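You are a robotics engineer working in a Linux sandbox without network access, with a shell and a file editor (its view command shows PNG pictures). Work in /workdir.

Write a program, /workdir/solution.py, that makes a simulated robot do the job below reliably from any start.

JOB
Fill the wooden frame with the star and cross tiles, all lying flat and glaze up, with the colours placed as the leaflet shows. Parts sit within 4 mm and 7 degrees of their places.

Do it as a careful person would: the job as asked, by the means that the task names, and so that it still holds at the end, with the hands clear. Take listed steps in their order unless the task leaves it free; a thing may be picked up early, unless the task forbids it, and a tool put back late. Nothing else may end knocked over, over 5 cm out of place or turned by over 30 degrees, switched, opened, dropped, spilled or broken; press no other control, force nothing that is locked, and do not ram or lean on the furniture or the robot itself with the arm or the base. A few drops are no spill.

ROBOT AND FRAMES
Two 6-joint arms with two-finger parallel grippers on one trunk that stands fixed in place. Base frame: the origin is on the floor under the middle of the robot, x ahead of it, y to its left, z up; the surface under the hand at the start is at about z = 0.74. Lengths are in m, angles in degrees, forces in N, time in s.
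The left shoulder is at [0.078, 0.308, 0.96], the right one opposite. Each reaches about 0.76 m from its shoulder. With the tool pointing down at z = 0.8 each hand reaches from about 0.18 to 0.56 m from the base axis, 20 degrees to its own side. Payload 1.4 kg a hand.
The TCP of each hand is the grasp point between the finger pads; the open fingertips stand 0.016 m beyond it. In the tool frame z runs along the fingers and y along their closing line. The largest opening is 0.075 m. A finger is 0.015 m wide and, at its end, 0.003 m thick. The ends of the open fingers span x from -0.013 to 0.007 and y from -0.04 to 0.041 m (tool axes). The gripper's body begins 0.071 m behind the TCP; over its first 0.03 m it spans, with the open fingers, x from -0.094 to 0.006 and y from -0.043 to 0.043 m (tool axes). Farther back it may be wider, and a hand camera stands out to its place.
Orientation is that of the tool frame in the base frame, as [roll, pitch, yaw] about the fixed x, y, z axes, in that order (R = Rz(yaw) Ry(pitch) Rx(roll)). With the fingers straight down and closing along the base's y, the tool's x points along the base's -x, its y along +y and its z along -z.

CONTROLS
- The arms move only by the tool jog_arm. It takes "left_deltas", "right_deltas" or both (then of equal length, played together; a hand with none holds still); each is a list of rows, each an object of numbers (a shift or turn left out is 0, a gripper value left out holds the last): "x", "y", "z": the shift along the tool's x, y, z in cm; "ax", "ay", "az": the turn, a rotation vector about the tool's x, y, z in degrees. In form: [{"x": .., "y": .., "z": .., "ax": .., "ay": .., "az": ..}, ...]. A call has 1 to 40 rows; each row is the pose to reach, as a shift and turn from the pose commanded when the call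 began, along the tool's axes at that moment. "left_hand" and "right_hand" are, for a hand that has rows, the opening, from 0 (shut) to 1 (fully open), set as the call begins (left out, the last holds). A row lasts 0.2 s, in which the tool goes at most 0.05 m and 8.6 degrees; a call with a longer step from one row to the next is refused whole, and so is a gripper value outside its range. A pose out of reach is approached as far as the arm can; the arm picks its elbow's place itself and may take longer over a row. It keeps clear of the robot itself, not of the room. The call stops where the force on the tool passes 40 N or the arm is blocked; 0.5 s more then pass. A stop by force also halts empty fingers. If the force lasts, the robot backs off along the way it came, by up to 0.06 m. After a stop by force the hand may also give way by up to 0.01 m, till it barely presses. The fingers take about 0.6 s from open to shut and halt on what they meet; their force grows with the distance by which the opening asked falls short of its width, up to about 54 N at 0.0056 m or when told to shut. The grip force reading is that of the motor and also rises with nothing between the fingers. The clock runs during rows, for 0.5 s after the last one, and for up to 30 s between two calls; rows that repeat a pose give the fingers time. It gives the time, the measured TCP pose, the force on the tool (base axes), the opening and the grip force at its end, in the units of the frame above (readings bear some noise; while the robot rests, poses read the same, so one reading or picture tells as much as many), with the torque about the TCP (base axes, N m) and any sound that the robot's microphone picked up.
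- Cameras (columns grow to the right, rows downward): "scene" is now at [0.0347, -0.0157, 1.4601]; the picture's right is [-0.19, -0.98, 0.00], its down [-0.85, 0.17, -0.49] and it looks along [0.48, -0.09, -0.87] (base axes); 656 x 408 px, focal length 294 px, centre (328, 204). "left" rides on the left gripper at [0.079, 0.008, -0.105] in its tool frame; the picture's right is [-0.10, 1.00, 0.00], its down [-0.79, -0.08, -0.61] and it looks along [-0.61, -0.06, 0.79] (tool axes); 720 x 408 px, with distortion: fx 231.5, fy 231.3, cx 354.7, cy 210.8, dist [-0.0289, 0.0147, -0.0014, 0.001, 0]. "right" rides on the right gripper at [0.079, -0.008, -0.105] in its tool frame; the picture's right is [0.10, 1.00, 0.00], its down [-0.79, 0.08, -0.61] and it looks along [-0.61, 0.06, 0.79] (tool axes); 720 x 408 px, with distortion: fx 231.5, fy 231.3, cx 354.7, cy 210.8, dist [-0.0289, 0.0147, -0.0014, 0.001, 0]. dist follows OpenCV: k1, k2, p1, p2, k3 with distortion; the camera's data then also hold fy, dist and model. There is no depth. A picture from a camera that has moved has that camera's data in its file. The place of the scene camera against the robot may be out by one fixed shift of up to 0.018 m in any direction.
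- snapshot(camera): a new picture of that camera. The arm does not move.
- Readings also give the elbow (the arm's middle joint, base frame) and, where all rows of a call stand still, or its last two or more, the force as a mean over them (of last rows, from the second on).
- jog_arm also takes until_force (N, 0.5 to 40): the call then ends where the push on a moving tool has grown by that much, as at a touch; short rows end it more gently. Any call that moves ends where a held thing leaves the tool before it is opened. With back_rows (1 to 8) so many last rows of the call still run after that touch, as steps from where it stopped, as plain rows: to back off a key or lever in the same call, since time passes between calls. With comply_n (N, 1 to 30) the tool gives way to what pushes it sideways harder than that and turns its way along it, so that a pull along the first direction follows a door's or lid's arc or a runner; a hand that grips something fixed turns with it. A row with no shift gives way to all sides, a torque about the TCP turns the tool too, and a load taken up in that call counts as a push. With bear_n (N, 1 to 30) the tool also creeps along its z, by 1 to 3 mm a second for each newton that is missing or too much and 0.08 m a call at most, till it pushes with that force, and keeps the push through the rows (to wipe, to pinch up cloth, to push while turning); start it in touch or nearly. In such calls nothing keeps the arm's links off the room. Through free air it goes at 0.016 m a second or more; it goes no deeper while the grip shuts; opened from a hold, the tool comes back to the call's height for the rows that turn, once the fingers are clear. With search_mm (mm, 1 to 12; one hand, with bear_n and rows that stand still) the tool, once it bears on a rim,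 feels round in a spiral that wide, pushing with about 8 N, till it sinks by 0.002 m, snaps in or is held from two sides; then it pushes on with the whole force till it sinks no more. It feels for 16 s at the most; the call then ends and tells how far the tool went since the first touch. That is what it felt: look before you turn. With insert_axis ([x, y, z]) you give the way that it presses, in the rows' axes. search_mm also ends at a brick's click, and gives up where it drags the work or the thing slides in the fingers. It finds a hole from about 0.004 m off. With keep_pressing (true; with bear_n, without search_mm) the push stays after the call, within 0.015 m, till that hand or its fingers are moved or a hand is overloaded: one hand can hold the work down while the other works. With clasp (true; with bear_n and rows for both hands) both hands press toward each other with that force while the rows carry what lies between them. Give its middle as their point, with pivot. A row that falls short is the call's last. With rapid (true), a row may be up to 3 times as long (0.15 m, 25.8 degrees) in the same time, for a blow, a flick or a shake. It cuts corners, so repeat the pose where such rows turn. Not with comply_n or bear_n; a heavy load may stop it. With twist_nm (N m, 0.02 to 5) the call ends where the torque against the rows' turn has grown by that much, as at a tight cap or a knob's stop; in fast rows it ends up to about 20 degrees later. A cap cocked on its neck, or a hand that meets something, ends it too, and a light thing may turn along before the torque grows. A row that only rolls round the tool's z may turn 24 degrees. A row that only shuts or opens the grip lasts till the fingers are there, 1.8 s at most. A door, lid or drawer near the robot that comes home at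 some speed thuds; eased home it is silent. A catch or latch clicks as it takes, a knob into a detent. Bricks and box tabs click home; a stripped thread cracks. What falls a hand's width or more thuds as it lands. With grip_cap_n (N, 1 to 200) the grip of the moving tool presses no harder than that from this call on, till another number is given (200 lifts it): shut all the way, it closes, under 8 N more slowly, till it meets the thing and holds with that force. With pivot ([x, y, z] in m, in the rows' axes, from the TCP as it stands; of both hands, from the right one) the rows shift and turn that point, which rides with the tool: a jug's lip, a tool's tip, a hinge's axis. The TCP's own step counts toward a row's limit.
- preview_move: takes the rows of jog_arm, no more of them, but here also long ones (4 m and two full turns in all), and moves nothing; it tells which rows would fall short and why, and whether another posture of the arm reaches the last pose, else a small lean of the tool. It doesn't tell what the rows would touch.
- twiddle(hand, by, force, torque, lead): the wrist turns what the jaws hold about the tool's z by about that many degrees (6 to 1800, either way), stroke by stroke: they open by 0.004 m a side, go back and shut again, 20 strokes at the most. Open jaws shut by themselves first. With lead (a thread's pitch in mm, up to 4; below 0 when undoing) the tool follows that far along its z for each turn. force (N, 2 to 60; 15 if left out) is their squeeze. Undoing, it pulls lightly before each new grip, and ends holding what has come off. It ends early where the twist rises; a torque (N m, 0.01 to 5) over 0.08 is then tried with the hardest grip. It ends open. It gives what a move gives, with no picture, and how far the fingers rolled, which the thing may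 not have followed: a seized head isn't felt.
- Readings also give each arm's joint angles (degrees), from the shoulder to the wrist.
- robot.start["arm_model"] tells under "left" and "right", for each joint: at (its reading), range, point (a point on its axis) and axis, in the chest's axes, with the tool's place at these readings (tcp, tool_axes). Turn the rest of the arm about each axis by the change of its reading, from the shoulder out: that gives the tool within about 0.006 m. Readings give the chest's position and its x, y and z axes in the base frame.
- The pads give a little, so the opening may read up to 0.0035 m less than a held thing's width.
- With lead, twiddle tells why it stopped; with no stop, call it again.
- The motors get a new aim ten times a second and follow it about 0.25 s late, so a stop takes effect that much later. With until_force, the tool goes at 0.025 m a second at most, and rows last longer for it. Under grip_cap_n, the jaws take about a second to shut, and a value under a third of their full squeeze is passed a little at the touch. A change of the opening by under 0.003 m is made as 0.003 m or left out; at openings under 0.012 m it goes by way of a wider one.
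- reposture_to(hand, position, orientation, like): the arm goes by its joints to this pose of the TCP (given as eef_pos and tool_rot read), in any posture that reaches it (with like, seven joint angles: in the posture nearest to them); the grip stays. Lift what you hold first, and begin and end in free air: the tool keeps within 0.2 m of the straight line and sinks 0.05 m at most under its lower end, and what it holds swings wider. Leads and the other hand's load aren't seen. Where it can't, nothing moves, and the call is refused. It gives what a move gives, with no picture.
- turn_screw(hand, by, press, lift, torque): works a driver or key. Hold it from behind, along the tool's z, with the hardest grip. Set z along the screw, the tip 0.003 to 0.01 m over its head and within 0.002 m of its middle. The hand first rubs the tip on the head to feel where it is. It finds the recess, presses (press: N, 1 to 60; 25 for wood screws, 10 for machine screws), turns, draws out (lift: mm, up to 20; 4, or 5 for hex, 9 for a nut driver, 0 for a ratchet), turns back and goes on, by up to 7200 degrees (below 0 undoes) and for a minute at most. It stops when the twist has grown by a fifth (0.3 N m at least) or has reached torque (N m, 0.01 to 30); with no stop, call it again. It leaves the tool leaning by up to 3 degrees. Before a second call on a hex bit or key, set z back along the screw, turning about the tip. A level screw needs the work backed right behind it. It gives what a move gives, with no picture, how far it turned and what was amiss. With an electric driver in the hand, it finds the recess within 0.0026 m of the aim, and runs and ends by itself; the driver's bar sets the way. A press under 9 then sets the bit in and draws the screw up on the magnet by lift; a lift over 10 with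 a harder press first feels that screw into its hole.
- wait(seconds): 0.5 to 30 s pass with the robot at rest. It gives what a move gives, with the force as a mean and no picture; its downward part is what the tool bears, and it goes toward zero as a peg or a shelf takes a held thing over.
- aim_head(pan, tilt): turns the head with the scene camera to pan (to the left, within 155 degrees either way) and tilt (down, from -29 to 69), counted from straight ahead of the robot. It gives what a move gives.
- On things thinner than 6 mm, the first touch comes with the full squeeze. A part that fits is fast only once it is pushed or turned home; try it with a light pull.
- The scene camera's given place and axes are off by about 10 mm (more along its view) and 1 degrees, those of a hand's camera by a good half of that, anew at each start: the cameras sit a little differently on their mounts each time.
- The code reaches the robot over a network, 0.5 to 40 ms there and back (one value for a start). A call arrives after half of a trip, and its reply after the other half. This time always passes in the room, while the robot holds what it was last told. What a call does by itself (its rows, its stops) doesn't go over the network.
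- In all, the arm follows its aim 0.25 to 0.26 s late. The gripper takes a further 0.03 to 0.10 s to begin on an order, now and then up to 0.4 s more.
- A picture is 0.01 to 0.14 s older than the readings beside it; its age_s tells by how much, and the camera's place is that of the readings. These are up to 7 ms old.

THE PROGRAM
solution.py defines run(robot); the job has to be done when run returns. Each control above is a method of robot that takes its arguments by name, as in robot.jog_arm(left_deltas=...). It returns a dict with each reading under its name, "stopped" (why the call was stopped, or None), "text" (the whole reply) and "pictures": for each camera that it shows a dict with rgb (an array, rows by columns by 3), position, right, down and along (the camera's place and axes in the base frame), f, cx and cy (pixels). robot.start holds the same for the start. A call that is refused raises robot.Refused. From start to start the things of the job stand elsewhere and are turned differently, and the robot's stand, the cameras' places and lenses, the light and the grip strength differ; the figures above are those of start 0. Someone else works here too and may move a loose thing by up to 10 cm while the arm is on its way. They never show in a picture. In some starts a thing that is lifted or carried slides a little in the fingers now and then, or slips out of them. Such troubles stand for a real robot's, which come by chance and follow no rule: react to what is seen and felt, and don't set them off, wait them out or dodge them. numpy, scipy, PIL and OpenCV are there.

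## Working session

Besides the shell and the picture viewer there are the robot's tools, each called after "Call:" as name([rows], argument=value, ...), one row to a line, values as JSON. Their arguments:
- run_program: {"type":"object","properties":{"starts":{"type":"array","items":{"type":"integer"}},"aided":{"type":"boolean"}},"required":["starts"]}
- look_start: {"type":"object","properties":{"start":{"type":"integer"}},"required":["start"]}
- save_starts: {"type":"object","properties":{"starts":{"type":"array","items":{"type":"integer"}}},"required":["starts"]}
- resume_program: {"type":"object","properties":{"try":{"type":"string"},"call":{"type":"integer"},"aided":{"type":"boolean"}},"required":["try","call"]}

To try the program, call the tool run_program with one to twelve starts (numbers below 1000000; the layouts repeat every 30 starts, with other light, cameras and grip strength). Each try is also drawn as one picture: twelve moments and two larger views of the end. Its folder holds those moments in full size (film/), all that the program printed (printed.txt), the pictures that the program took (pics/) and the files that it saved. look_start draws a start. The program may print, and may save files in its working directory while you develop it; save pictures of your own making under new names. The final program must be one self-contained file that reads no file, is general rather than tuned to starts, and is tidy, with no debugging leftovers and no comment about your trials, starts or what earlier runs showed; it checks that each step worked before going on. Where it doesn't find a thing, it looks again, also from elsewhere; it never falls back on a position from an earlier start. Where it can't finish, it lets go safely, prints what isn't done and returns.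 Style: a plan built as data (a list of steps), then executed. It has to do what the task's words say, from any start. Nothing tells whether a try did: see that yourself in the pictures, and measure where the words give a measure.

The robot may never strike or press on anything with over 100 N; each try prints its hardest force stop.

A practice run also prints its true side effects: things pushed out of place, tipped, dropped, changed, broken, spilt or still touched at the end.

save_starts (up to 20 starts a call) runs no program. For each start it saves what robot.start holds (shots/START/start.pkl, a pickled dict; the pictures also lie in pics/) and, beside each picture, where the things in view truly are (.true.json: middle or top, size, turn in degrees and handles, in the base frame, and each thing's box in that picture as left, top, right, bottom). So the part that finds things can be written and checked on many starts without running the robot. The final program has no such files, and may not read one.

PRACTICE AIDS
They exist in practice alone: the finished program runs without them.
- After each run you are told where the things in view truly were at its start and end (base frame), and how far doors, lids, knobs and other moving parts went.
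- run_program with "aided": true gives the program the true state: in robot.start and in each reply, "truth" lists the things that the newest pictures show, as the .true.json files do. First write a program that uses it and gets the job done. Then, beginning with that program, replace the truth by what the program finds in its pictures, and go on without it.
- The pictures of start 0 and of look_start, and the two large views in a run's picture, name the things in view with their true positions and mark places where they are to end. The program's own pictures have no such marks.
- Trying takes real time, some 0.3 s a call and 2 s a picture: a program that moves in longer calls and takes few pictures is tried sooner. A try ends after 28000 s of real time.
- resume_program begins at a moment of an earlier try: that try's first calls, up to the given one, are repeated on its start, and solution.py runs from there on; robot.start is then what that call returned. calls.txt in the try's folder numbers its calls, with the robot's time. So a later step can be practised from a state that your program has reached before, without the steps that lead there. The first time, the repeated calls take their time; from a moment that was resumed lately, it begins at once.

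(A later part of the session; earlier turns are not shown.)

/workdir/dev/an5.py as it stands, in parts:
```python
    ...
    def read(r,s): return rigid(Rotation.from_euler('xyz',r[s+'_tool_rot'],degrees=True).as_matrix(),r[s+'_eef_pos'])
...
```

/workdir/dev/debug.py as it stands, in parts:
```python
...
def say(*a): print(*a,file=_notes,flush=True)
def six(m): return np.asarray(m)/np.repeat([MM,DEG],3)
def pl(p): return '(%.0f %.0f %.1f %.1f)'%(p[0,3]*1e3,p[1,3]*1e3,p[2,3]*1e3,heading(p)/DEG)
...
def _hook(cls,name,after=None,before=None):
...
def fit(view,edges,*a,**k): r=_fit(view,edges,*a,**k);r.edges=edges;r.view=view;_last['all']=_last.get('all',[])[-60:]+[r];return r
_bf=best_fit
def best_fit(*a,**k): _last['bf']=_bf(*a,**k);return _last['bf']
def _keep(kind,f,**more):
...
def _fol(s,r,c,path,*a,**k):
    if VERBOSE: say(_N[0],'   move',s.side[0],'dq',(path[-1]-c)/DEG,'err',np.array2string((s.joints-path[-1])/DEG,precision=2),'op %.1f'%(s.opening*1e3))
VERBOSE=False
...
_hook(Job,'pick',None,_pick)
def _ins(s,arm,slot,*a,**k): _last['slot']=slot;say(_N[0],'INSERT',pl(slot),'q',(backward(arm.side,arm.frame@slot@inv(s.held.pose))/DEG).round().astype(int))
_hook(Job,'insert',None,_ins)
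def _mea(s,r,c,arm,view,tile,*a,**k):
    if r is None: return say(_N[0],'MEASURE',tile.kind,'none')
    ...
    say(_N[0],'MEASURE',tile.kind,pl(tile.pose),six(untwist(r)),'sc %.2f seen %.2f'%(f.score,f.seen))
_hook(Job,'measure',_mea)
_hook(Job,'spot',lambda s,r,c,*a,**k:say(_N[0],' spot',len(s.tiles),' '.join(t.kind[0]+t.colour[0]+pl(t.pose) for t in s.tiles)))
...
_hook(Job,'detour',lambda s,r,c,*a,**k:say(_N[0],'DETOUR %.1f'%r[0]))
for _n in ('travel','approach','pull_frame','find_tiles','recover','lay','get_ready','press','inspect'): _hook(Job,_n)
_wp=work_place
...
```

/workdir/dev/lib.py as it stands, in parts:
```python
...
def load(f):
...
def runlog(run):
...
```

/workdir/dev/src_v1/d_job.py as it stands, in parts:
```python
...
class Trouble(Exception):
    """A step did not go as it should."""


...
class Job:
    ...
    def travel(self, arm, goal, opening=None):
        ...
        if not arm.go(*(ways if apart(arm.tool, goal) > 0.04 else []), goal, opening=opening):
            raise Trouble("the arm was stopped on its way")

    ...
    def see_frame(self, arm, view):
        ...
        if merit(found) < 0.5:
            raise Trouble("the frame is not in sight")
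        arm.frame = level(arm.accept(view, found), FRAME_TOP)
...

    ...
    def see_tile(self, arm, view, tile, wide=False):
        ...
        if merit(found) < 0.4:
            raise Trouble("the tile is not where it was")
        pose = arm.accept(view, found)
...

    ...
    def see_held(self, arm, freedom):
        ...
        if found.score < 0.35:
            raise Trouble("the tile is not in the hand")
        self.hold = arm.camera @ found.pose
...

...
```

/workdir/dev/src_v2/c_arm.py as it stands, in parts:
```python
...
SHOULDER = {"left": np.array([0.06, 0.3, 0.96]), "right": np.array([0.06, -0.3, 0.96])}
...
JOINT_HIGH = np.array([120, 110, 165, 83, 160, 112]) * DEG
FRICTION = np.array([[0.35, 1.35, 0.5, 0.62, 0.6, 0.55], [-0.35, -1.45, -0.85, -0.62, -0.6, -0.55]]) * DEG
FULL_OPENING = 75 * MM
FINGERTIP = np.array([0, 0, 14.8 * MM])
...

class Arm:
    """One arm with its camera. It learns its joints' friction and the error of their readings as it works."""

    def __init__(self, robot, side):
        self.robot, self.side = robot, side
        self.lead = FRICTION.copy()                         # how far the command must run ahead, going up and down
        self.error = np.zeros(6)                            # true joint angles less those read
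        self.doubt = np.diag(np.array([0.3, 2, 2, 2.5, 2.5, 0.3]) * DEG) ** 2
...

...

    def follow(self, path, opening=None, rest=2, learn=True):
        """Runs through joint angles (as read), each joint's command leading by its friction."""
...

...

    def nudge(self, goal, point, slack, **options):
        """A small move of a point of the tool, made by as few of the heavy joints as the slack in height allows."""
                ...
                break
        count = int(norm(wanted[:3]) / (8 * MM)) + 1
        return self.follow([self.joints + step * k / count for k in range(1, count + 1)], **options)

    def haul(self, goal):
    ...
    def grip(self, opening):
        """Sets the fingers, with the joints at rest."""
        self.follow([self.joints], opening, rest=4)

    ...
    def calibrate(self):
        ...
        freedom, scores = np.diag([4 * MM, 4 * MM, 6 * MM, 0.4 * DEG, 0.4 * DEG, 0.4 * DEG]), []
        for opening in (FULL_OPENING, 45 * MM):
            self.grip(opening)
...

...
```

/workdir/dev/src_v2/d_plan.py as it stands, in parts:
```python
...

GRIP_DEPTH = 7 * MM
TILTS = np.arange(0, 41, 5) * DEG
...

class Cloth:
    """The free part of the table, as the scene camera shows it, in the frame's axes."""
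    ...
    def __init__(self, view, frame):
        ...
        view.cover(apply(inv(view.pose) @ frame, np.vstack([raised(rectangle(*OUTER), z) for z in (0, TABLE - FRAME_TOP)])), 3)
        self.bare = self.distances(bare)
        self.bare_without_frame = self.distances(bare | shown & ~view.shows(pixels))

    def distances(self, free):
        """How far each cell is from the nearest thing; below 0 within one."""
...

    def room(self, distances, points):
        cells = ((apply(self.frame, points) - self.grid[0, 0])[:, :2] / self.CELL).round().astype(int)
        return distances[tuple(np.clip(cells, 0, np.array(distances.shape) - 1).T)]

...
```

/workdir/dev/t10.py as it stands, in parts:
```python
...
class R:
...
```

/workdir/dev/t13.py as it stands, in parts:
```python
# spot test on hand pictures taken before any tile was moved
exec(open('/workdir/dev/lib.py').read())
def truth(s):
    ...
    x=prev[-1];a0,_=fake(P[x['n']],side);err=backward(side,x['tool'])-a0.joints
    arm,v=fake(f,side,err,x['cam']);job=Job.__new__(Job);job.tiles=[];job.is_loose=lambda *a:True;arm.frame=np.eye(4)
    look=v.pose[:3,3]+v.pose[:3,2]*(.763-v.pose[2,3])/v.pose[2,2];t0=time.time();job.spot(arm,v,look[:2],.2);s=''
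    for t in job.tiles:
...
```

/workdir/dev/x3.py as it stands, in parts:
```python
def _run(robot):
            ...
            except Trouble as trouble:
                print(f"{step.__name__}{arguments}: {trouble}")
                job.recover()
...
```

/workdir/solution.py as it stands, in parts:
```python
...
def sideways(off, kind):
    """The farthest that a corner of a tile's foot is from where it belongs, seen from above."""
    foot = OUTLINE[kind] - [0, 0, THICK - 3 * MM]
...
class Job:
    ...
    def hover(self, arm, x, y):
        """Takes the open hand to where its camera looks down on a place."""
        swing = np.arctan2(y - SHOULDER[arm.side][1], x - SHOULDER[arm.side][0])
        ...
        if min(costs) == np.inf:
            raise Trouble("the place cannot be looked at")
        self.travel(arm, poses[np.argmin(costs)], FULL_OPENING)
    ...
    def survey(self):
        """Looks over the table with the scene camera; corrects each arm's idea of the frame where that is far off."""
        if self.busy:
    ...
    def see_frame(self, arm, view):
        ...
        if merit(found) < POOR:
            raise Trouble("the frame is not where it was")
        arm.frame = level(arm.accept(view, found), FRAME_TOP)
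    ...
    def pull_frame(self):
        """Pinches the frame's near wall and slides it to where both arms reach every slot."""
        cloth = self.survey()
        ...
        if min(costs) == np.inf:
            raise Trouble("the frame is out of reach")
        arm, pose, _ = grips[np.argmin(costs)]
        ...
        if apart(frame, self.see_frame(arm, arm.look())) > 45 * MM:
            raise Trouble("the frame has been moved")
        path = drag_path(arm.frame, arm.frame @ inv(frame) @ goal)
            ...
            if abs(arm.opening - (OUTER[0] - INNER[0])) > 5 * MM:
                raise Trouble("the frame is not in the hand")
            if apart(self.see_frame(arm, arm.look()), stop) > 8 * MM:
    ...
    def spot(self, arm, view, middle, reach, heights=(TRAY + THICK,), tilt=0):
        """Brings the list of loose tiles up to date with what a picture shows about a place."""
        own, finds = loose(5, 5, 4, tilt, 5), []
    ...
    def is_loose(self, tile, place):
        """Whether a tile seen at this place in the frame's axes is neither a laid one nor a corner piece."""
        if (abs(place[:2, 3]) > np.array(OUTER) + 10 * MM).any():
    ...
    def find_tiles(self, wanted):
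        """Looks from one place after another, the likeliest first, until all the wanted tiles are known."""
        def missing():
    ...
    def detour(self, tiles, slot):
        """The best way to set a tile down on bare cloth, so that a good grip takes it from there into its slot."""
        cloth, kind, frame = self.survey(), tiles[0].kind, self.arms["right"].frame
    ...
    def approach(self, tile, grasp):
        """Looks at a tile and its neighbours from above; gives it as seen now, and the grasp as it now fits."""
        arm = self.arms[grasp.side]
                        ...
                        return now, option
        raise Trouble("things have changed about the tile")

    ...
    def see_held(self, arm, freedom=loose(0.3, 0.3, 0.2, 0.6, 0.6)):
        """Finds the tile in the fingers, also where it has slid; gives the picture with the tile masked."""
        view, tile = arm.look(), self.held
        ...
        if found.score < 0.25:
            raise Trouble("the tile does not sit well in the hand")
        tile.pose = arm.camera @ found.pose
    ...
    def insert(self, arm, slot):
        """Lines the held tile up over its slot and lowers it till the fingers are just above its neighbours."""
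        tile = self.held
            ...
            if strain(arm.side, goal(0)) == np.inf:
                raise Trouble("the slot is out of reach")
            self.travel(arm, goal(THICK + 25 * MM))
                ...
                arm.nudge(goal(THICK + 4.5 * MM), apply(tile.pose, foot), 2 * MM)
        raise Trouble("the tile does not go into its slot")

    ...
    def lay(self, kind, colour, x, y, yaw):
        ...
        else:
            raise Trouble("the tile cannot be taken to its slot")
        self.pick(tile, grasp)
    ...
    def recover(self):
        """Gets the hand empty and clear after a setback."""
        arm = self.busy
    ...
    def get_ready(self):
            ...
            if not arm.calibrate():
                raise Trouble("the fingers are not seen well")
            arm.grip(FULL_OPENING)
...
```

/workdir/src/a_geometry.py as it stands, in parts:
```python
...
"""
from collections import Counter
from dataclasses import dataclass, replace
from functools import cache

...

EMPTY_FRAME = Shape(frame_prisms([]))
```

View /workdir/dev/a.png

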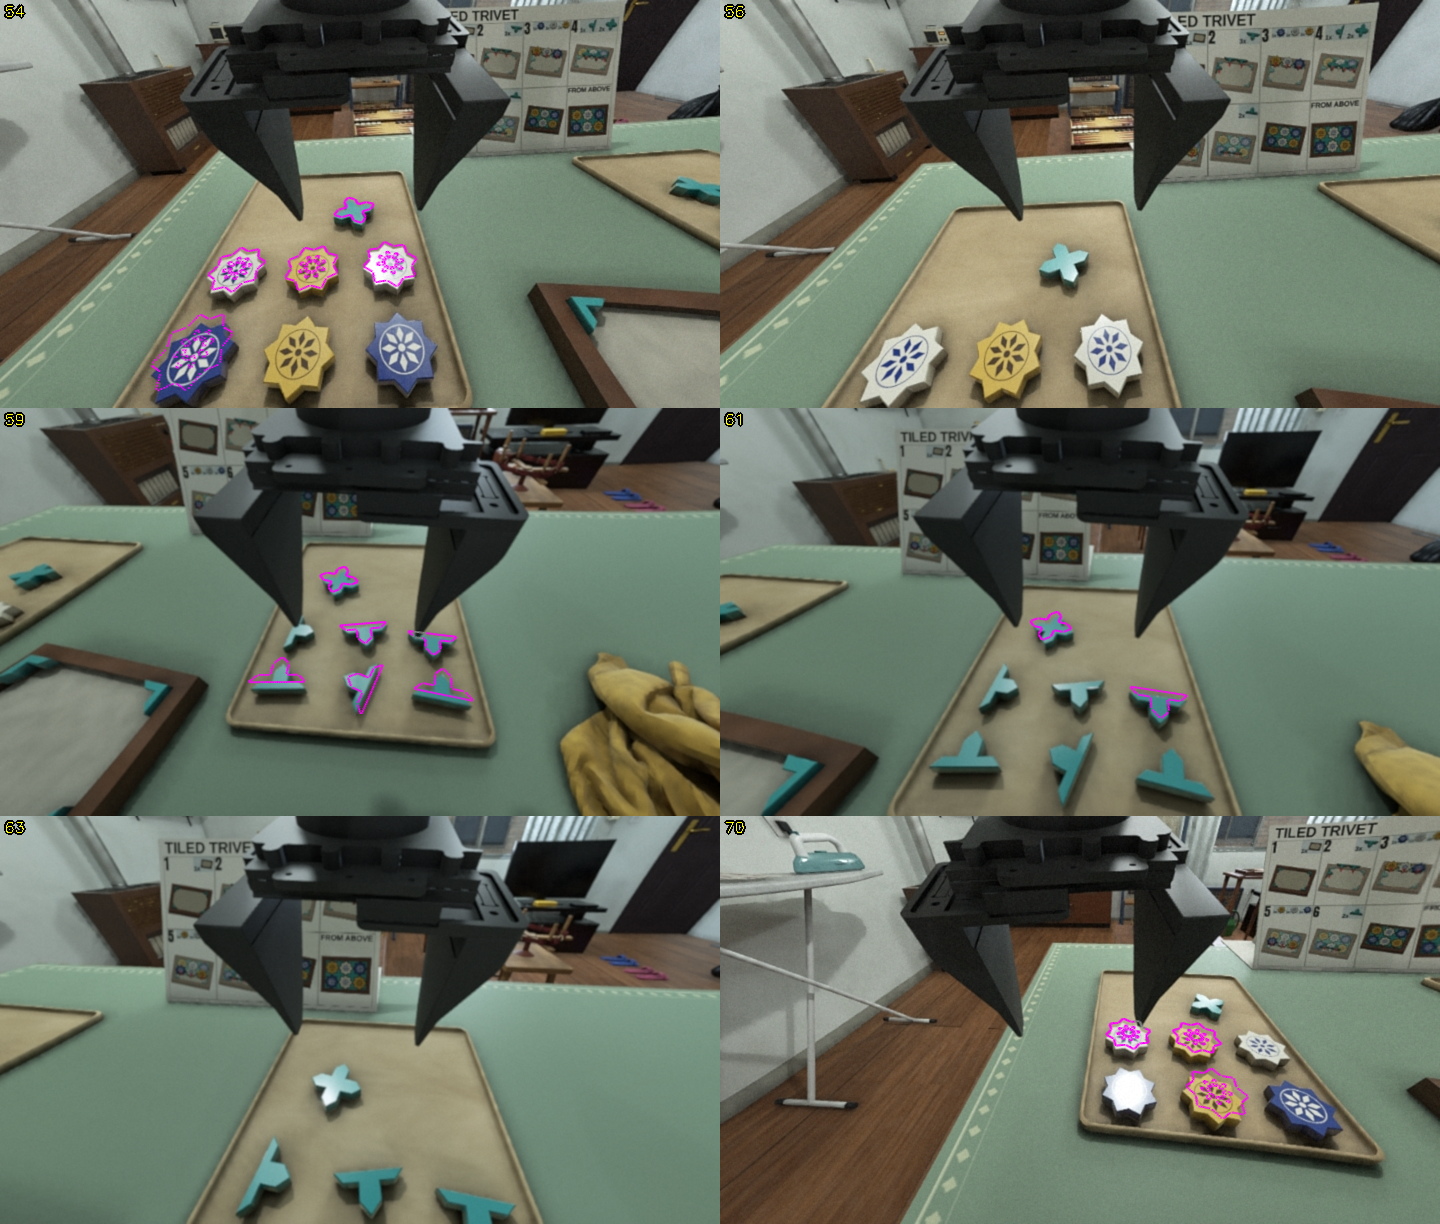

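```bash
cd /workdir; python3 - <<'E'
t=open('src/c_arm.py').read()
t=t.replace('''FRICTION = np.array([[0.35, 1.35, 0.5, 0.62, 0.6, 0.55], [-0.35, -1.45, -0.85, -0.62, -0.6, -0.55]]) * DEG
''','''FRICTION = np.array([0.42, 1.5, 0.55, 0.52, 0.72, 0.6]) * DEG      # by how much each joint trails its command
FAST, SLOW, CREEP = 36 * MM, 8 * MM, 3 * MM                         # steps from row to row
''')
t=t.replace('''class Arm:
''','''def paced(side, orders, pace):
    """Tool poses through joint angles, slowing down toward the end: the faster the arm goes, the more it strays."""
    rows, left = [orders[-1]], 0.0
    for earlier in orders[-2::-1]:
        motion = untwist(inv(forward(side, earlier)) @ forward(side, rows[-1]))
        gap = max(norm(motion[:3]), 0.3 * norm(motion[3:]))
        while gap > 0:
            step = min(pace, 0.45 * left + pace / 4)
            step = gap if gap < 1.3 * step else step
            rows.append(rows[-1] + (earlier - rows[-1]) * step / gap)
            gap, left = gap - step, left + step
    return [forward(side, q) for q in rows[-2::-1]]


class Arm:
''')
t=t.replace('''        self.lead = FRICTION.copy()                         # how far the command must run ahead, going up and down
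''','''        self.friction = FRICTION
        self.bias = np.zeros(6)                             # the lead that the command needs besides, as for a load
''')
a=t.index('    def follow(');b=t.index('    def nudge(')
t=t[:a]+'''    def follow(self, path, pace, opening=None, rest=2, learn=True):
        """Runs through joint angles (as read), each joint's command leading by its friction."""
        start = reached = self.joints
        if pace == FAST:
            self.bias, learn = self.bias / 2, False
        orders, way = [backward(self.side, self.aim)], np.zeros(6)
        hold = np.maximum(self.friction - 0.6 * DEG, 0)
        idle = np.clip(orders[0] - start - self.bias, -hold, hold)
        for q in path:
            moving = abs(q - reached) > 0.03 * DEG
            way = np.where(moving, np.sign(q - reached), way)
            lead = self.bias + np.where(way, way * self.friction, idle)
            if len(orders) == 1 and pace < FAST:
                orders.append(reached + lead)
            reached = np.where(moving, q, reached)
            orders.append(reached + lead)
        done = self.command(paced(self.side, orders, pace) + [forward(self.side, orders[-1])] * rest, opening)
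        moved = self.joints - start
        self.doubt = self.doubt + np.diag(np.minimum(abs(moved), 0.2 * DEG) + 0.015 * abs(moved) + 0.03 * DEG) ** 2
        if done and learn and rest:
            way = np.where(way, way, np.sign(moved) * (abs(moved) > 0.15 * DEG))
            surprise = abs(way) * (orders[-1] - self.joints - self.bias - way * self.friction)
            self.bias = np.clip(self.bias + 0.5 * surprise, -2 * DEG, 2 * DEG)
            self.friction = np.clip(self.friction + 0.06 * way * surprise, 0.6 * FRICTION, 1.5 * FRICTION)
        return done

    def go(self, *goals, pace=FAST, **options):
        """Takes the tool along straight lines through the goals."""
        poses = []
        for last, goal in zip([self.tool, *goals], goals):
            poses += between(last, goal, 0.04, 7.5 * DEG)
        angles = [np.clip(backward(self.side, pose), JOINT_LOW - 3 * DEG, JOINT_HIGH + 2 * DEG) for pose in poses]
        return self.follow([q - self.error for q in angles], pace, **options)

'''+t[b:]
t=t.replace('''        count = int(norm(wanted[:3]) / (8 * MM)) + 1
        return self.follow([self.joints + step * k / count for k in range(1, count + 1)], **options)
''','''        return self.follow([self.joints + step], CREEP if norm(wanted[:3]) < 20 * MM else SLOW, **options)
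''')
t=t.replace('''        self.follow([self.joints], opening, rest=4)''','''        self.follow([self.joints], SLOW, opening, rest=3, learn=False)''')
open('src/c_arm.py','w').write(t)

t=open('src/d_plan.py').read()
t=t.replace('GRIP_DEPTH = 7 * MM','GRIP_DEPTH = 6 * MM')
t=t.replace('''class Cloth:''','''def distances(free, cell):
    """How far each cell is from the nearest one that is not free; below 0 within those."""
    outside, inside = (cv2.distanceTransform(np.pad(cells.astype(np.uint8), 1), cv2.DIST_L2, 5) for cells in (free, ~free))
    return (outside - inside)[1:-1, 1:-1] * cell


def leeway(shape, kind, slot):
    """The small shift from its slot at which a tile has the most room to come down."""
    room = distances(shape.map < RIM - MM, shape.CELL)
    outline = apply(slot, around(OUTLINE[kind], 1.5 * MM)[:, :3])
    shifts = ground_grid((0, 0), 2.5 * MM, 0.25 * MM, 0).reshape(-1, 3)
    tight = np.maximum(3 * MM - shape.sample(room, outline + shifts[:, None], 0), 0)
    return shifts[np.argmin((tight ** 2).mean(1) + 0.03 * (shifts ** 2).sum(1))]


class Cloth:''')
a=t.index('    def distances(self');b=t.index('    def room(self')
t=t[:a]+t[b:]
t=t.replace('''        self.bare = self.distances(bare)
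        self.bare_without_frame = self.distances(bare | shown & ~view.shows(pixels))
''','''        self.bare, self.bare_without_frame = (distances(cv2.medianBlur(free.astype(np.uint8), 3) > 0, self.CELL)
                                              for free in (bare, bare | shown & ~view.shows(pixels)))
''')
t=t.replace('''    def room(self, distances, points):
        cells = ((apply(self.frame, points) - self.grid[0, 0])[:, :2] / self.CELL).round().astype(int)
        return distances[tuple(np.clip(cells, 0, np.array(distances.shape) - 1).T)]''','''    def room(self, layer, points):
        cells = ((apply(self.frame, points) - self.grid[0, 0])[:, :2] / self.CELL).round().astype(int)
        return layer[tuple(np.clip(cells, 0, np.array(layer.shape) - 1).T)]''')
open('src/d_plan.py','w').write(t)
E
cat > src/e_job.py <<'E'


# ---------------------------------------------------------------- the job

TRAVEL = FRAME_TOP + 35 * MM        # height of the fingertips on the way
DETOUR = 5.0                        # cost of setting a tile down and taking it anew
GOOD, POOR = 0.55, 0.38             # scores of fits
ATTEMPTS = 7


class Trouble(Exception):
    """A step did not go as it should."""


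def outward(arm):
    return 1 if arm.side == "left" else -1


def sideways(off, kind):
    """The farthest that a corner of a tile's foot is from where it belongs, seen from above."""
    foot = OUTLINE[kind] - [0, 0, THICK - 3 * MM]
    return norm((apply(off, foot) - foot)[:, :2], axis=1).max()


def slot_pose(x, y, yaw):
    return planar(x * S, y * S, yaw * DEG)


class Job:
    def __init__(self, robot):
        self.robot = robot
        self.arms = {side: Arm(robot, side) for side in SHOULDER}
        self.busy = None            # the arm that is out over the table
        self.home = None            # where the frame lay at first
        self.tiles = []             # loose tiles
        self.hints = []             # places where a tile was last seen
        self.laid = []              # tiles in the frame, in its axes
        self.shape = EMPTY_FRAME
        self.held = None            # the tile in the hand, with its pose in the tool's axes
        self.width = 0.0            # its width between the pads
        self.origin = None          # where it was taken from
        self.setbacks = 0           # in the present step
        self.chance = np.random.default_rng(0)

    # ---- moving about

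    def park(self, arm):
        rest = hand_pose(0.25, 0.46 * outward(arm), 0.93, 25 * DEG * outward(arm), 0)
        arm.go(lifted(arm.tool, max(0, 0.87 - arm.tool[2, 3])), rest, rest=0)
        if self.busy is arm:
            self.busy = None

    def travel(self, arm, goal, opening=None):
        if self.busy not in (None, arm):
            self.park(self.busy)
        self.busy = arm
        ways = [lifted(pose, max(0, TRAVEL - apply(pose, FINGERTIP)[2])) for pose in (arm.tool, goal)]
        if not arm.go(*(ways if apart(arm.tool, goal) > 0.03 else []), goal, opening=opening):
            raise Trouble("the arm was stopped on its way")

    def hover(self, arm, x, y):
        """Takes the open hand to where its camera looks down on a place."""
        swing = np.arctan2(y - SHOULDER[arm.side][1], x - SHOULDER[arm.side][0])
        poses = [planar(x, y, yaw, 0.885) @ hand_pose(-back, 0, 0, 0, tilt * DEG) for yaw in (swing / 3, swing)
                 for back, tilt in ((-0.02, -10), (0.02, 5), (0.06, 15), (0.11, 25), (0.16, 30))]
        costs = [strain(arm.side, pose) + 0.3 * (k % 5) + 0.4 * (k // 5) + self.whim() for k, pose in enumerate(poses)]
        if min(costs) == np.inf:
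            raise Trouble("the place cannot be looked at")
        self.travel(arm, poses[np.argmin(costs)], FULL_OPENING)

    def steer(self, arm, locate, stages):
        """Lowers the fingertips onto the pose that locate finds anew in each picture.

        Each stage is a height above that pose, and how near to come to it sideways and in height.
        """
        for _ in range(12):
            goal = locate(arm.look())
            miss = apply(arm.tool, FINGERTIP) - apply(goal, FINGERTIP)
            while norm(miss[:2]) < stages[0][1] and abs(miss[2] - stages[0][0]) < stages[0][2]:
                if not (stages := stages[1:]):
                    return
            arm.nudge(lifted(goal, stages[0][0]), FINGERTIP, 0.6 * stages[0][2])
        raise Trouble("the fingers did not get down to their place")

    def nearer_arm(self, y):
        return self.arms["left" if y > 0 else "right"]

    def whim(self):
        """After setbacks, other ways get their chance."""
        return self.chance.uniform(0, 1.5 * self.setbacks)

    # ---- the frame

    def survey(self):
        """Looks over the table with the scene camera; corrects each arm's idea of the frame where that is far off."""
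        if self.busy:
            self.park(self.busy)
        grid = ground_grid((0.48, 0), (0.34, 0.45), 2.5 * MM, FRAME_TOP + RIM)
        for pan, tilt in ((0, 62), (15, 55), (-15, 55), (0, 68)):
            self.robot.aim_head(pan=pan, tilt=tilt)
            view = View(self.robot.snapshot(camera="scene")["pictures"]["scene"])
            poses = [inv(view.pose) @ level(pose, FRAME_TOP) for pose in search(view, EMPTY_FRAME, grid, all_yaws("frame", 3 * DEG), 8)]
            fits = [fit(view, EMPTY_FRAME.edges(pose), pose, loose(10, 10, 12, 1, 4), (5, 3, 2, 2)) for pose in poses]
            if fits and merit(found := max(fits, key=merit)) > POOR:
                break
        else:
            raise Trouble("the frame is not in sight")
        seen = view.pose @ found.pose
        for arm in self.arms.values():
            known = np.eye(4) if arm.frame is None else arm.frame
            swing = wrap(heading(seen) - heading(known), np.pi)
            if apart(seen, known) > 45 * MM or abs(swing) > 8 * DEG:
                arm.frame = planar(*seen[:2, 3], heading(known) + swing, FRAME_TOP)
        return Cloth(view, level(seen @ turn("z", np.pi * (seen[:3, 0] @ arm.frame[:3, 0] < 0)), FRAME_TOP))

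    def see_frame(self, arm, view):
        def fitted(pose, own, tries):
            there = inv(view.pose) @ pose
            return best_fit(view, self.shape.edges(there), there, arm.freedom(pose, own), tries, GOOD)

        found = fitted(arm.frame, loose(4, 4, 0, 0, 2), 3)
        if merit(found) < GOOD:
            grid = ground_grid(arm.frame[:2, 3], 0.16, 3 * MM, FRAME_TOP + RIM)
            yaws = heading(arm.frame) + np.arange(-45, 46, 3) * DEG
            found = max([found] + [fitted(level(pose, FRAME_TOP), loose(8, 8, 0, 0, 3), 4)
                                   for pose in search(view, EMPTY_FRAME, grid, yaws, 5)], key=merit)
        if merit(found) < POOR:
            raise Trouble("the frame is not where it was")
        arm.frame = level(arm.accept(view, found), FRAME_TOP)
        for other in self.arms.values():
            if apart(other.frame, arm.frame) > 25 * MM:
                other.frame = arm.frame
        return arm.frame

    def pull_frame(self):
        """Pinches the frame's near wall and slides it to where both arms reach every slot."""
        cloth = self.survey()
        frame = self.arms["right"].frame
        goal = work_place(cloth, frame)
        if awkwardness(frame) < awkwardness(goal) + 3:
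            return
        grips = [(arm, shift(y=y) @ grip_pose(-(OUTER[0] + INNER[0]) / 2, yaw, tilt, RIM - MM), (tilt / (20 * DEG)) ** 2 + abs(y) / S)
                 for arm in self.arms.values() for y in (0, S, -S) for yaw in (-np.pi / 2, np.pi / 2) for tilt in TILTS]
        costs = [drawback + strain(arm.side, frame @ pose) + strain(arm.side, goal @ pose) + self.whim()
                 if headroom(self.shape, pose, 36 * MM, MM) > 0 else np.inf for arm, pose, drawback in grips]
        if min(costs) == np.inf:
            raise Trouble("the frame is out of reach")
        arm, pose, _ = grips[np.argmin(costs)]
        self.travel(arm, lifted(arm.frame @ pose, 60 * MM), 40 * MM)
        if apart(frame, self.see_frame(arm, arm.look())) > 45 * MM:
            raise Trouble("the frame has been moved")
        path = drag_path(arm.frame, arm.frame @ inv(frame) @ goal)
        arm.go(lifted(arm.frame @ pose, 22 * MM), pace=SLOW)
        self.steer(arm, lambda view: self.see_frame(arm, view) @ pose, [(19 * MM, 4 * MM, 8 * MM), (0, 4 * MM, 1.7 * MM)])
        arm.grip(0)
        for stop in path + path[-1:] * 2:
            if abs(arm.opening - (OUTER[0] - INNER[0])) > 5 * MM:
                raise Trouble("the frame is not in the hand")
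            if apart(self.see_frame(arm, arm.look()), stop) > 8 * MM:
                hold = inv(arm.tool) @ arm.frame
                arm.haul(stop @ inv(hold))
                arm.frame = level(arm.tool @ hold, FRAME_TOP)
        arm.follow([arm.joints], SLOW, learn=False)
        self.let_go(arm)
        self.see_frame(arm, arm.look())

    # ---- finding tiles

    def spot(self, arm, view, middle, reach, heights=(TRAY + THICK,), tilt=0):
        """Brings the list of loose tiles up to date with what a picture shows about a place."""
        finds = []
        for z in heights:
            grid = ground_grid(middle, reach, 1.5 * MM, z)
            for kind in GRIPS:
                for pose in search(view, tile_shape(kind, "white" if kind == "star" else "teal"), grid, all_yaws(kind), 12):
                    there = inv(view.pose) @ pose
                    known = [tile.colour for tile in self.tiles if tile.kind == kind and apart(tile.pose, pose) < 15 * MM]
                    if colour := glaze(view, kind, there) or next(iter(known), None):
                        found = best_fit(view, tile_shape(kind, colour).edges(there), there, arm.freedom(pose, loose(5, 5, 4, tilt, 5)), 0)
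                        if found.seen > 0.65 and merit(found) > 0.48:
                            finds.append((merit(found) + 0.1 * (kind != "half"), kind, colour, found))
        finds.sort(key=lambda find: -find[0])
        if finds and merit(finds[0][3]) > GOOD:
            arm.accept(view, finds[0][3])
        fresh = []
        for _, kind, colour, found in finds:
            pose = view.pose @ found.pose
            if all(apart(pose, other.pose) > 27 * MM for other in fresh):
                fresh.append(Tile(kind, colour, pose if tilt and lean(pose) > 5 * DEG else level(pose, pose[2, 3])))
        fresh = [tile for tile in fresh if self.is_loose(inv(arm.frame) @ tile.pose)]

        def outdated(old):
            in_sight = view.shows(view.pixels(apply(old.pose, OUTLINE[old.kind]))[None]).all()
            near = abs(old.pose[:2, 3] - middle).max() < reach - 10 * MM and norm(old.pose[:3, 3] - view.pose[:3, 3]) < 0.25
            return in_sight and near or any(apart(old.pose, tile.pose) < 30 * MM for tile in fresh)

        self.tiles = fresh + [old for old in self.tiles if not outdated(old)]

    def is_loose(self, place):
        """Whether a tile seen at this place in the frame's axes is neither a laid one nor a corner piece."""
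        if (abs(place[:2, 3]) > np.array(OUTER) + 10 * MM).any():
            return True
        seated = any(apart(place, laid.pose) < 25 * MM for laid in self.laid) and place[2, 3] < 8 * MM
        return not seated and place[2, 3] > -8 * MM

    def on_frame(self, pose):
        place = inv(self.nearer_arm(pose[1, 3]).frame) @ pose
        return (abs(place[:2, 3]) < np.array(OUTER) + 20 * MM).all()

    def look_about(self, x, y):
        arm = self.nearer_arm(y)
        self.hover(arm, x, y)
        view, heights = arm.look(), (TRAY + THICK,)
        if apart(shift(x, y), arm.frame) < 0.17:
            self.see_frame(arm, view)
            heights += (FRAME_TOP + 3 * MM, FRAME_TOP + THICK)
        self.spot(arm, view, (x, y), 0.2, heights, 8 * (len(heights) > 1))

    def missing(self, wanted):
        return Counter(entry[:2] for entry in wanted) - Counter((tile.kind, tile.colour) for tile in self.tiles)

    def find_tiles(self, wanted):
        """Looks from one place after another, the likeliest first, until all the wanted tiles are known."""
        (x0, y0), frame = self.home[:2, 3], self.arms["right"].frame
        trays = [(np.clip(x0, 0.46, 0.56) + dx, y0 + side * dy) for dx, dy in ((-0.04, 0.3), (0.05, 0.27), (-0.07, 0.38)) for side in (1, -1)]
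        elsewhere = [(x, y) for y in (0.48, 0.3, 0.1, -0.1, -0.3, -0.48) for x in (0.3, 0.43, 0.56)[::1 if y in (0.48, 0.1, -0.3) else -1]]
        places, self.hints = self.hints + trays + [tuple(frame[:2, 3])] + elsewhere, []
        for x, y in places:
            if not self.missing(wanted):
                return
            with suppress(Trouble):
                self.look_about(x, y)

    def see_tile(self, arm, view, tile):
        flat = lean(tile.pose) < 5 * DEG
        there = inv(view.pose) @ tile.pose
        freedom = arm.freedom(tile.pose, loose(3, 3, 1.5, 0 if flat else 4, 4))
        found = best_fit(view, tile_shape(tile.kind, tile.colour).edges(there), there, freedom, 8, GOOD)
        if merit(found) < POOR:
            self.tiles.remove(tile)
            self.hints.append(tuple(tile.pose[:2, 3]))
            raise Trouble("the tile is not where it was")
        pose = arm.accept(view, found)
        tile.pose = level(pose, pose[2, 3]) if flat else pose
        return tile.pose

    def obstacles(self, tile):
        others = [other.prism(1) for other in self.tiles if other is not tile]
        return Shape(frame_prisms(self.laid, self.nearer_arm(tile.pose[1, 3]).frame) + others)

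    # ---- choosing the way of a tile

    def direct_route(self, tiles, slot):
        routes = [(np.inf, None, None, None)]
        for tile in tiles:
            for grasp in pickups(tile, self.obstacles(tile)):
                cost, turned = insertion(grasp, tile.kind, self.arms[grasp.side].frame, slot)
                routes.append((grasp.cost + cost + self.whim(), tile, grasp, turned))
        return min(routes, key=lambda route: route[0])

    def bare_places(self):
        """Poses in which a tile can lie on bare cloth, with room for the fingers."""
        cloth = self.survey()
        places = ground_grid((0.42, 0), (0.16, 0.48), 0.04, TABLE + THICK).reshape(-1, 3)
        places = places[cloth.room(cloth.bare, apply(inv(self.arms["right"].frame), places)) > 65 * MM]
        return [planar(x, y, yaw, z) for x, y, z in places for yaw in np.arange(0, 6.2, 30 * DEG)]

    def detour(self, tiles, slot):
        """The best way to set a tile down on bare cloth, so that a good grip takes it from there into its slot."""
        rests, kind, frame = self.bare_places(), tiles[0].kind, self.arms["right"].frame
        firsts = [(tile, grasp) for tile in tiles for grasp in pickups(tile, self.obstacles(tile))]
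        firsts = sorted(firsts, key=lambda first: first[1].cost + self.whim())[:16]
        lasts = [(grasp.cost + insertion(grasp, kind, frame, slot)[0], grasp) for grasp in all_grasps(kind) if grasp.tilt < 22 * DEG]
        lasts = sorted(lasts, key=lambda last: last[0])[:24]
        routes = [(np.inf, None, None, None)]
        for rest in rests if firsts else ():
            cost, k = min((grasp.cost + strain(grasp.side, rest @ grasp.pose), k) for k, (_, grasp) in enumerate(firsts))
            if cost < np.inf:
                cost += min(later + strain(grasp.side, rest @ grasp.pose) for later, grasp in lasts)
                routes.append((cost + DETOUR + 2 * apart(rest, firsts[k][0].pose), *firsts[k], rest))
        return min(routes, key=lambda route: route[0])

    # ---- handling tiles

    def approach(self, tile, grasp):
        """Looks at a tile and its neighbours from above; gives it as seen now, and the grasp as it now fits."""
        arm = self.arms[grasp.side]
        self.travel(arm, lifted(tile.pose @ grasp.pose, 55 * MM), FULL_OPENING)
        view, raised_up = arm.look(), self.on_frame(tile.pose)
        if raised_up:
            self.see_frame(arm, view)
        height = tile.pose[2, 3] if raised_up else np.clip(tile.pose[2, 3], TABLE + THICK, TRAY + THICK)
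        self.spot(arm, view, tile.pose[:2, 3], 0.14, (height,), 8 * (raised_up or lean(tile.pose) > 5 * DEG))
        for now in self.tiles:
            swing = wrap(heading(now.pose) - heading(tile.pose), SYMMETRY[tile.kind])
            if (now.kind, now.colour) == (tile.kind, tile.colour) and apart(now.pose, tile.pose) < 25 * MM and abs(swing) < 15 * DEG:
                now.pose = now.pose @ turn("z", SYMMETRY[tile.kind] * round(wrap(heading(tile.pose) - heading(now.pose)) / SYMMETRY[tile.kind]))
                for option in pickups(now, self.obstacles(now)):
                    if option.pose is grasp.pose and option.cost < grasp.cost + 2:
                        return now, option
        self.hints.append(tuple(tile.pose[:2, 3]))
        raise Trouble("things have changed about the tile")

    def pick(self, tile, grasp):
        arm = self.arms[grasp.side]
        tile, grasp = self.approach(tile, grasp)
        arm.go(lifted(tile.pose @ grasp.pose, GRIP_DEPTH + 8 * MM), pace=SLOW, opening=grasp.opening)
        stages = [(GRIP_DEPTH + 5 * MM, max((grasp.opening - grasp.width) / 6, 1.2 * MM), 6 * MM), (0, 1.8 * MM, 1.4 * MM)]
        self.steer(arm, lambda view: self.see_tile(arm, view, tile) @ grasp.pose, stages)
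        arm.grip(0)
        self.tiles.remove(tile)
        self.held, self.width, self.origin = Tile(tile.kind, tile.colour, inv(arm.tool) @ tile.pose), grasp.width, tile.pose
        self.see_held(arm, loose(1.5, 1.5, 0.5, 0.7, 4))
        arm.go(lifted(arm.tool, 28 * MM), pace=2 * SLOW, rest=0)

    def holding(self, arm):
        return self.held is not None and abs(arm.opening - self.width) < 9 * MM

    def see_held(self, arm, freedom=loose(0.3, 0.3, 0.2, 0.6, 0.6)):
        """Finds the tile in the fingers, also where it has slid; gives the picture with the tile masked."""
        view, tile = arm.look(), self.held
        if not self.holding(arm):
            raise Trouble("the tile is not in the hand")
        there = inv(arm.camera) @ tile.pose
        edges = tile_shape(tile.kind, tile.colour).edges(there)
        sliding = carried(inv(tile.pose), np.diag([3 * MM, 0.5 * MM, 3 * MM, 1 * DEG, 6 * DEG, 2 * DEG]))
        found, slid = best_fit(view, edges, there, freedom, 2, GOOD), best_fit(view, edges, there, sliding, 8, GOOD)
        if slid.score > found.score + 0.1:
            found = slid
        if found.score < 0.25:
            raise Trouble("the tile does not sit well in the hand")
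        tile.pose = arm.camera @ found.pose
        view.cover(apply(found.pose, np.vstack([OUTLINE[tile.kind], OUTLINE[tile.kind] - [0, 0, THICK]])), 2)
        return view

    def let_go(self, arm):
        arm.grip(min(arm.opening + 8 * MM, FULL_OPENING))
        self.held = None
        arm.go(lifted(arm.tool, 16 * MM), pace=SLOW, rest=0)
        arm.go(lifted(arm.tool, 35 * MM), opening=FULL_OPENING)

    def set_down(self, arm, rest):
        self.travel(arm, lifted(rest, 25 * MM) @ inv(self.held.pose))
        with suppress(Trouble):
            self.see_held(arm)
        arm.go(lifted(rest, -2 * MM) @ inv(self.held.pose), pace=SLOW, learn=False)
        if self.holding(arm):
            self.tiles.append(Tile(self.held.kind, self.held.colour, rest))
        self.hints.append(tuple(rest[:2, 3]))
        self.let_go(arm)

    def insert(self, arm, slot):
        """Lines the held tile up over its slot and lowers it till the fingers are just above its neighbours."""
        tile = self.held
        aside = leeway(self.shape, tile.kind, slot)

        def goal(place, height):
            return arm.frame @ lifted(place, height) @ inv(tile.pose)

        def offset(place):
            self.see_frame(arm, self.see_held(arm))
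            off = inv(arm.frame @ place) @ arm.tool @ tile.pose
            return off[2, 3], sideways(off, tile.kind)

        def nudge(place, height, slack, learn=True):
            arm.nudge(goal(place, height), apply(tile.pose, np.array([0, 0, 3 * MM - THICK])), slack, learn=learn)

        place = shift(*aside) @ slot
        for _ in range(3):
            if strain(arm.side, goal(place, 0)) == np.inf:
                raise Trouble("the slot is out of reach")
            self.travel(arm, goal(place, THICK + 25 * MM))
            if offset(place)[1] < 30 * MM:
                break
        arm.go(goal(place, THICK + 7 * MM), pace=SLOW)
        stalls = 0
        for attempt in range(16):
            height, miss = offset(place)
            lowest = max(0, -headroom(self.shape, slot @ inv(tile.pose), arm.opening + 4 * MM, 3 * MM)) + MM
            if height < max(THICK - 6 * MM, lowest + 1.5 * MM):
                break
            if miss < (1.1 + 0.1 * attempt) * MM and height < THICK + 9 * MM:
                place = shift(*aside + 0.4 * MM * min(stalls, 4) * turn("z", 2.4 * stalls)[:3, 0]) @ slot
                nudge(place, min(max(lowest, 7 * MM), height - 5 * MM - stalls * MM), MM, learn=False)
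                stalls += 1
            else:
                nudge(place, THICK + 3.5 * MM, 1.5 * MM)
        else:
            raise Trouble("the tile does not go into its slot")
        height, miss = height, sideways(inv(arm.frame @ slot) @ arm.tool @ tile.pose, tile.kind)
        for attempt in range(4):
            if height < lowest + 1.5 * MM and miss < (1.2 + 0.3 * attempt) * MM:
                break
            nudge(slot, min(height, lowest), MM)
            height, miss = offset(slot)
        if height > lowest + 5 * MM or miss > 3.5 * MM:
            raise Trouble("the tile does not go down in its slot")
        self.let_go(arm)

    def measure(self, arm, view, tile):
        """Finds a laid tile in the picture; gives its pose in the frame's axes, or None where it is not seen."""
        frame = inv(view.pose) @ arm.frame
        edges = self.shape.edges(frame, FIXED_PARTS + self.laid.index(tile))
        flat = best_fit(view, edges, frame, carried(tile.pose, loose(1.2, 1.2, 0.4, 0.5, 2)), 3, GOOD)
        there = frame @ tile.pose @ shift(z=4 * MM)
        askew = best_fit(view, tile_shape(tile.kind, tile.colour).edges(there), there, loose(3, 3, 4, 9, 5), 16, 0.9)
        if max(flat.score, askew.score) < POOR:
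            return None
        return inv(frame) @ (askew.pose if askew.score > flat.score + 0.05 else flat.pose @ tile.pose)

    def update_shape(self):
        self.shape = Shape(frame_prisms(self.laid))

    def check(self, arm, tile):
        """Makes sure that a tile that was just let go lies flat in its slot."""
        view = arm.look()
        self.see_frame(arm, view)
        self.laid.append(tile)
        self.update_shape()
        pose = self.measure(arm, view, tile)
        if pose is None or apply(pose, OUTLINE[tile.kind])[:, 2].max() > 3.5 * MM:
            self.laid.remove(tile)
            self.update_shape()
            self.hints.append(tuple(arm.frame[:2, 3]))
            raise Trouble("the tile does not lie flat")
        tile.pose = level(pose, 0)
        self.update_shape()

    def recover(self):
        """Gets the hand empty and clear after a setback."""
        arm = self.busy
        if arm is None:
            return
        arm.follow([arm.joints], SLOW, rest=3, learn=False)
        if not self.holding(arm):
            if self.held:
                self.hints.insert(0, tuple(arm.tool[:2, 3]))
            return self.let_go(arm)
        arm.go(lifted(arm.tool, 25 * MM), pace=SLOW, rest=0)
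        rests = self.bare_places() if self.on_frame(self.origin) else [level(self.origin, self.origin[2, 3])]
        self.set_down(arm, min(rests, key=lambda rest: strain(arm.side, rest @ inv(self.held.pose))))

    # ---- the steps of the plan

    def get_ready(self):
        for arm in self.arms.values():
            self.park(arm)
        self.survey()
        self.home = self.arms["right"].frame
        for arm in self.arms.values():
            self.hover(arm, self.home[0, 3] - 0.03, self.home[1, 3] + 0.1 * outward(arm))
            if not arm.calibrate():
                raise Trouble("the fingers are not seen well")
            self.see_frame(arm, arm.look())

    def take_stock(self):
        self.find_tiles(LEAFLET)

    def lay(self, kind, colour, *place):
        slot = slot_pose(*place)
        if self.setbacks > 1:
            self.pull_frame()
        for detours in range(3):
            self.find_tiles(LEAFLET[len(self.laid):] if self.setbacks else [(kind, colour)])
            tiles = [tile for tile in self.tiles if (tile.kind, tile.colour) == (kind, colour)]
            if not (tiles := [tile for tile in tiles if self.on_frame(tile.pose)] or tiles):
                raise Trouble("no such tile is found")
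            cost, tile, grasp, turned = self.direct_route(tiles, slot)
            if cost > DETOUR + 4 + 1.5 * self.setbacks + 3 * detours and (detour := self.detour(tiles, slot))[0] < cost:
                self.pick(*detour[1:3])
                self.set_down(self.busy, detour[3])
            elif cost < np.inf:
                break
        else:
            raise Trouble("the tile cannot be taken to its slot")
        self.pick(tile, grasp)
        self.insert(self.busy, turned)
        self.check(self.busy, Tile(kind, colour, slot))

    def finish(self):
        self.park(self.busy)


# Kind, colour, lattice point and heading of each tile, in the leaflet's order; x points away from the robot, y to the left.
LEAFLET = [("half", "teal", 2, 1, 180), ("half", "teal", 2, -1, 180), ("half", "teal", 0, 3, -90),
           ("star", "yellow", 1, 2, 0), ("star", "white", 1, 0, 0), ("star", "blue", 1, -2, 0),
           ("half", "teal", 0, -3, 90), ("cross", "teal", 0, 1, 0), ("cross", "teal", 0, -1, 0),
           ("star", "blue", -1, 2, 0), ("star", "white", -1, 0, 0), ("star", "yellow", -1, -2, 0),
           ("half", "teal", -2, 1, 0), ("half", "teal", -2, -1, 0)]

PLAN = [(Job.get_ready, ()), (Job.pull_frame, ()), (Job.take_stock, ()), *((Job.lay, tile) for tile in LEAFLET), (Job.finish, ())]


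def run(robot):
    job = Job(robot)
    for step, arguments in PLAN:
        for job.setbacks in range(ATTEMPTS):
            try:
                if job.setbacks:
                    job.recover()
                step(job, *arguments)
                break
            except (Trouble, robot.Refused) as trouble:
                print(f"{step.__name__}{arguments}: {trouble}")
        else:
            return
E
python3 - <<'E'
t=open('/workdir/src/a_geometry.py').read()
t=t.replace('from collections import Counter\n','from collections import Counter\nfrom contextlib import suppress\n')
t=t.replace('EMPTY_FRAME = Shape(frame_prisms([]))','EMPTY_FRAME, FIXED_PARTS = Shape(frame_prisms([])), len(frame_prisms([]))')
open('/workdir/src/a_geometry.py','w').write(t)
t=open('/workdir/src/c_arm.py').read()
t=t.replace('for opening in (FULL_OPENING, 45 * MM):','for opening in (45 * MM, FULL_OPENING):')
open('/workdir/src/c_arm.py','w').write(t)
t=open('/workdir/dev/debug.py').read()
a=t.index('def _mea(');b=t.index("_hook(Job,'measure'")
t=t[:a]+'''def _bfs(s,*a,**k): _last['bfs']=[]
def _mea(s,r,c,arm,view,tile,*a,**k):
    fs=_last['bfs']
    for f,kind in zip(fs,('laid','bad')): _keep(kind,f,tile=(tile.kind,tile.colour),slot=tile.pose)
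    say(_N[0],'MEASURE',tile.kind,pl(tile.pose),'none' if r is None else six(untwist(inv(tile.pose)@r)),'sc',' '.join('%.2f'%f.score for f in fs),'askew',six(untwist(inv(inv(view.pose)@arm.frame@tile.pose)@fs[-1].pose)))
'''+t[b:].replace("_hook(Job,'measure',_mea)","_hook(Job,'measure',_mea,_bfs)")
t=t.replace("def best_fit(*a,**k): _last['bf']=_bf(*a,**k);return _last['bf']","def best_fit(*a,**k): _last['bf']=_bf(*a,**k);_last['bfs']=_last.get('bfs',[])[-5:]+[_last['bf']];return _last['bf']")
t=t.replace("""    if VERBOSE: say(_N[0],'   move',s.side[0],'dq',(path[-1]-c)/DEG,'err',np.array2string((s.joints-path[-1])/DEG,precision=2),'op %.1f'%(s.opening*1e3))""",
"""    if a[0]<FAST and k.get('rest',2):
        e=apply(forward(s.side,s.joints),FINGERTIP)-apply(forward(s.side,path[-1]),FINGERTIP);cs,sn=np.cos(s.joints[0]),np.sin(s.joints[0])
        say(_N[0],'   move',s.side[0],'%.0f'%(a[0]*1e3),'want',(path[-1]-c)/DEG,'err',(s.joints-path[-1])/DEG,'rtz',np.array([cs*e[0]+sn*e[1],cs*e[1]-sn*e[0],e[2]])*1e3,'bias',s.bias/DEG)""")
t=t.replace("say(_N[0],'INSERT',pl(slot),'q'","say(_N[0],'INSERT',pl(slot),'aside',leeway(s.shape,s.held.kind,slot)[:2]*1e3,'q'")
t=t.replace("'lay','get_ready',","'lay','steer','check','get_ready',")
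open('/workdir/dev/debug.py','w').write(t)
open('/workdir/dev/x3.py','w').write('\nATTEMPTS=2\n')
E
sed -i 's/job.is_loose=lambda \*a:True;/job.is_loose=lambda *a:True;/; s/look=v.pose\[:3,3\]+v.pose\[:3,2\]\*(.763-v.pose\[2,3\])\/v.pose\[2,2\]/look=v.pose[:3,3]+.55*v.pose[:3,2]*(.763-v.pose[2,3])\/v.pose[2,2]/' dev/t13.py dev/t14.py
python3 dev/t13.py 014 10 96
cat > dev/t15.py <<'E'
exec(open('/workdir/dev/lib.py').read())
laid=[]
for k,c,*p in LEAFLET:
    s=slot_pose(*p);t0=time.time();print(k,p,leeway(Shape(frame_prisms(laid)),k,s)[:2]*1e3,end='; ');laid.append(Tile(k,c,s))
print(time.time()-t0)
L,F,P=runlog('014');ims=[]
for f in F:
    if f['kind']!='laid': continue
    fr=[x for x in F if x['n']==f['n'] and x['kind']=='frame'][0];v=load(P[f['n']]);v.pose=np.eye(4)
    for finger in fingers(.075):
        for part in (finger[:2],finger[1:]): v.cover(apply(inv(f['cam']),part.reshape(-1,3)),2)
    job=Job.__new__(Job);job.laid=[Tile(*x) for x in fr['laid']]+[Tile(*f['tile'],f['slot'])];job.update_shape();arm=Arm.__new__(Arm);arm.frame=fr['pose']
    sc=[];bf=best_fit
    def best_fit(*a): r=bf(*a);sc.append(r);return r
    r=job.measure(arm,v,job.laid[-1]);best_fit=bf
    print(f['n'],untwist(inv(f['slot'])@r)/np.repeat([MM,DEG],3),[round(x.score,2) for x in sc],untwist(inv(arm.frame@f['slot'])@sc[1].pose)/np.repeat([MM,DEG],3))
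E
python3 dev/t15.py
```

```text
76 l 0  MISS:ct(569,285)
95 r 3  MISS:ht(408,-218)
{'ok': 73, 'miss': 2} 1.2s
half [2, 1, 180] [-1. -0.]; half [2, -1, 180] [-1. -0.]; half [0, 3, -90] [-0. -1.]; star [1, 2, 0] [-0.5 -0.5]; star [1, 0, 0] [-1.5 -0. ]; star [1, -2, 0] [-1.5   0.25]; half [0, -3, 90] [-2.    0.75]; cross [0, 1, 0] [-1.5  -0.25]; cross [0, -1, 0] [-1.5 -0. ]; star [-1, 2, 0] [-0.75 -0.5 ]; star [-1, 0, 0] [-1.5 -0. ]; star [-1, -2, 0] [-0.75  0.75]; half [-2, 1, 0] [-0.25 -0.25]; half [-2, -1, 0] [-0.25 -0.  ]; 0.03443408012390137
127 [ 1.57  2.84 -0.1   0.    0.03  0.5 ] [np.float64(0.83), np.float64(0.85)] [ 1.58  4.06  1.98 -0.49  1.01  0.33]
161 [-0.5  -0.23 -0.02  0.02  0.05 -0.4 ] [np.float64(0.84), np.float64(0.82)] [-0.47  0.09  1.19  1.26  1.84 -0.54]
205 [-1.33 -3.02  3.59 27.53  0.22 -5.22] [np.float64(0.52), np.float64(0.6)] [-1.33 -3.02  3.59 27.53  0.22 -5.22]
236 [-0.42  0.11 -0.12  0.15  0.27  0.2 ] [np.float64(0.82), np.float64(0.79)] [-0.35  0.07 -0.18  1.71  1.54  0.32]
```

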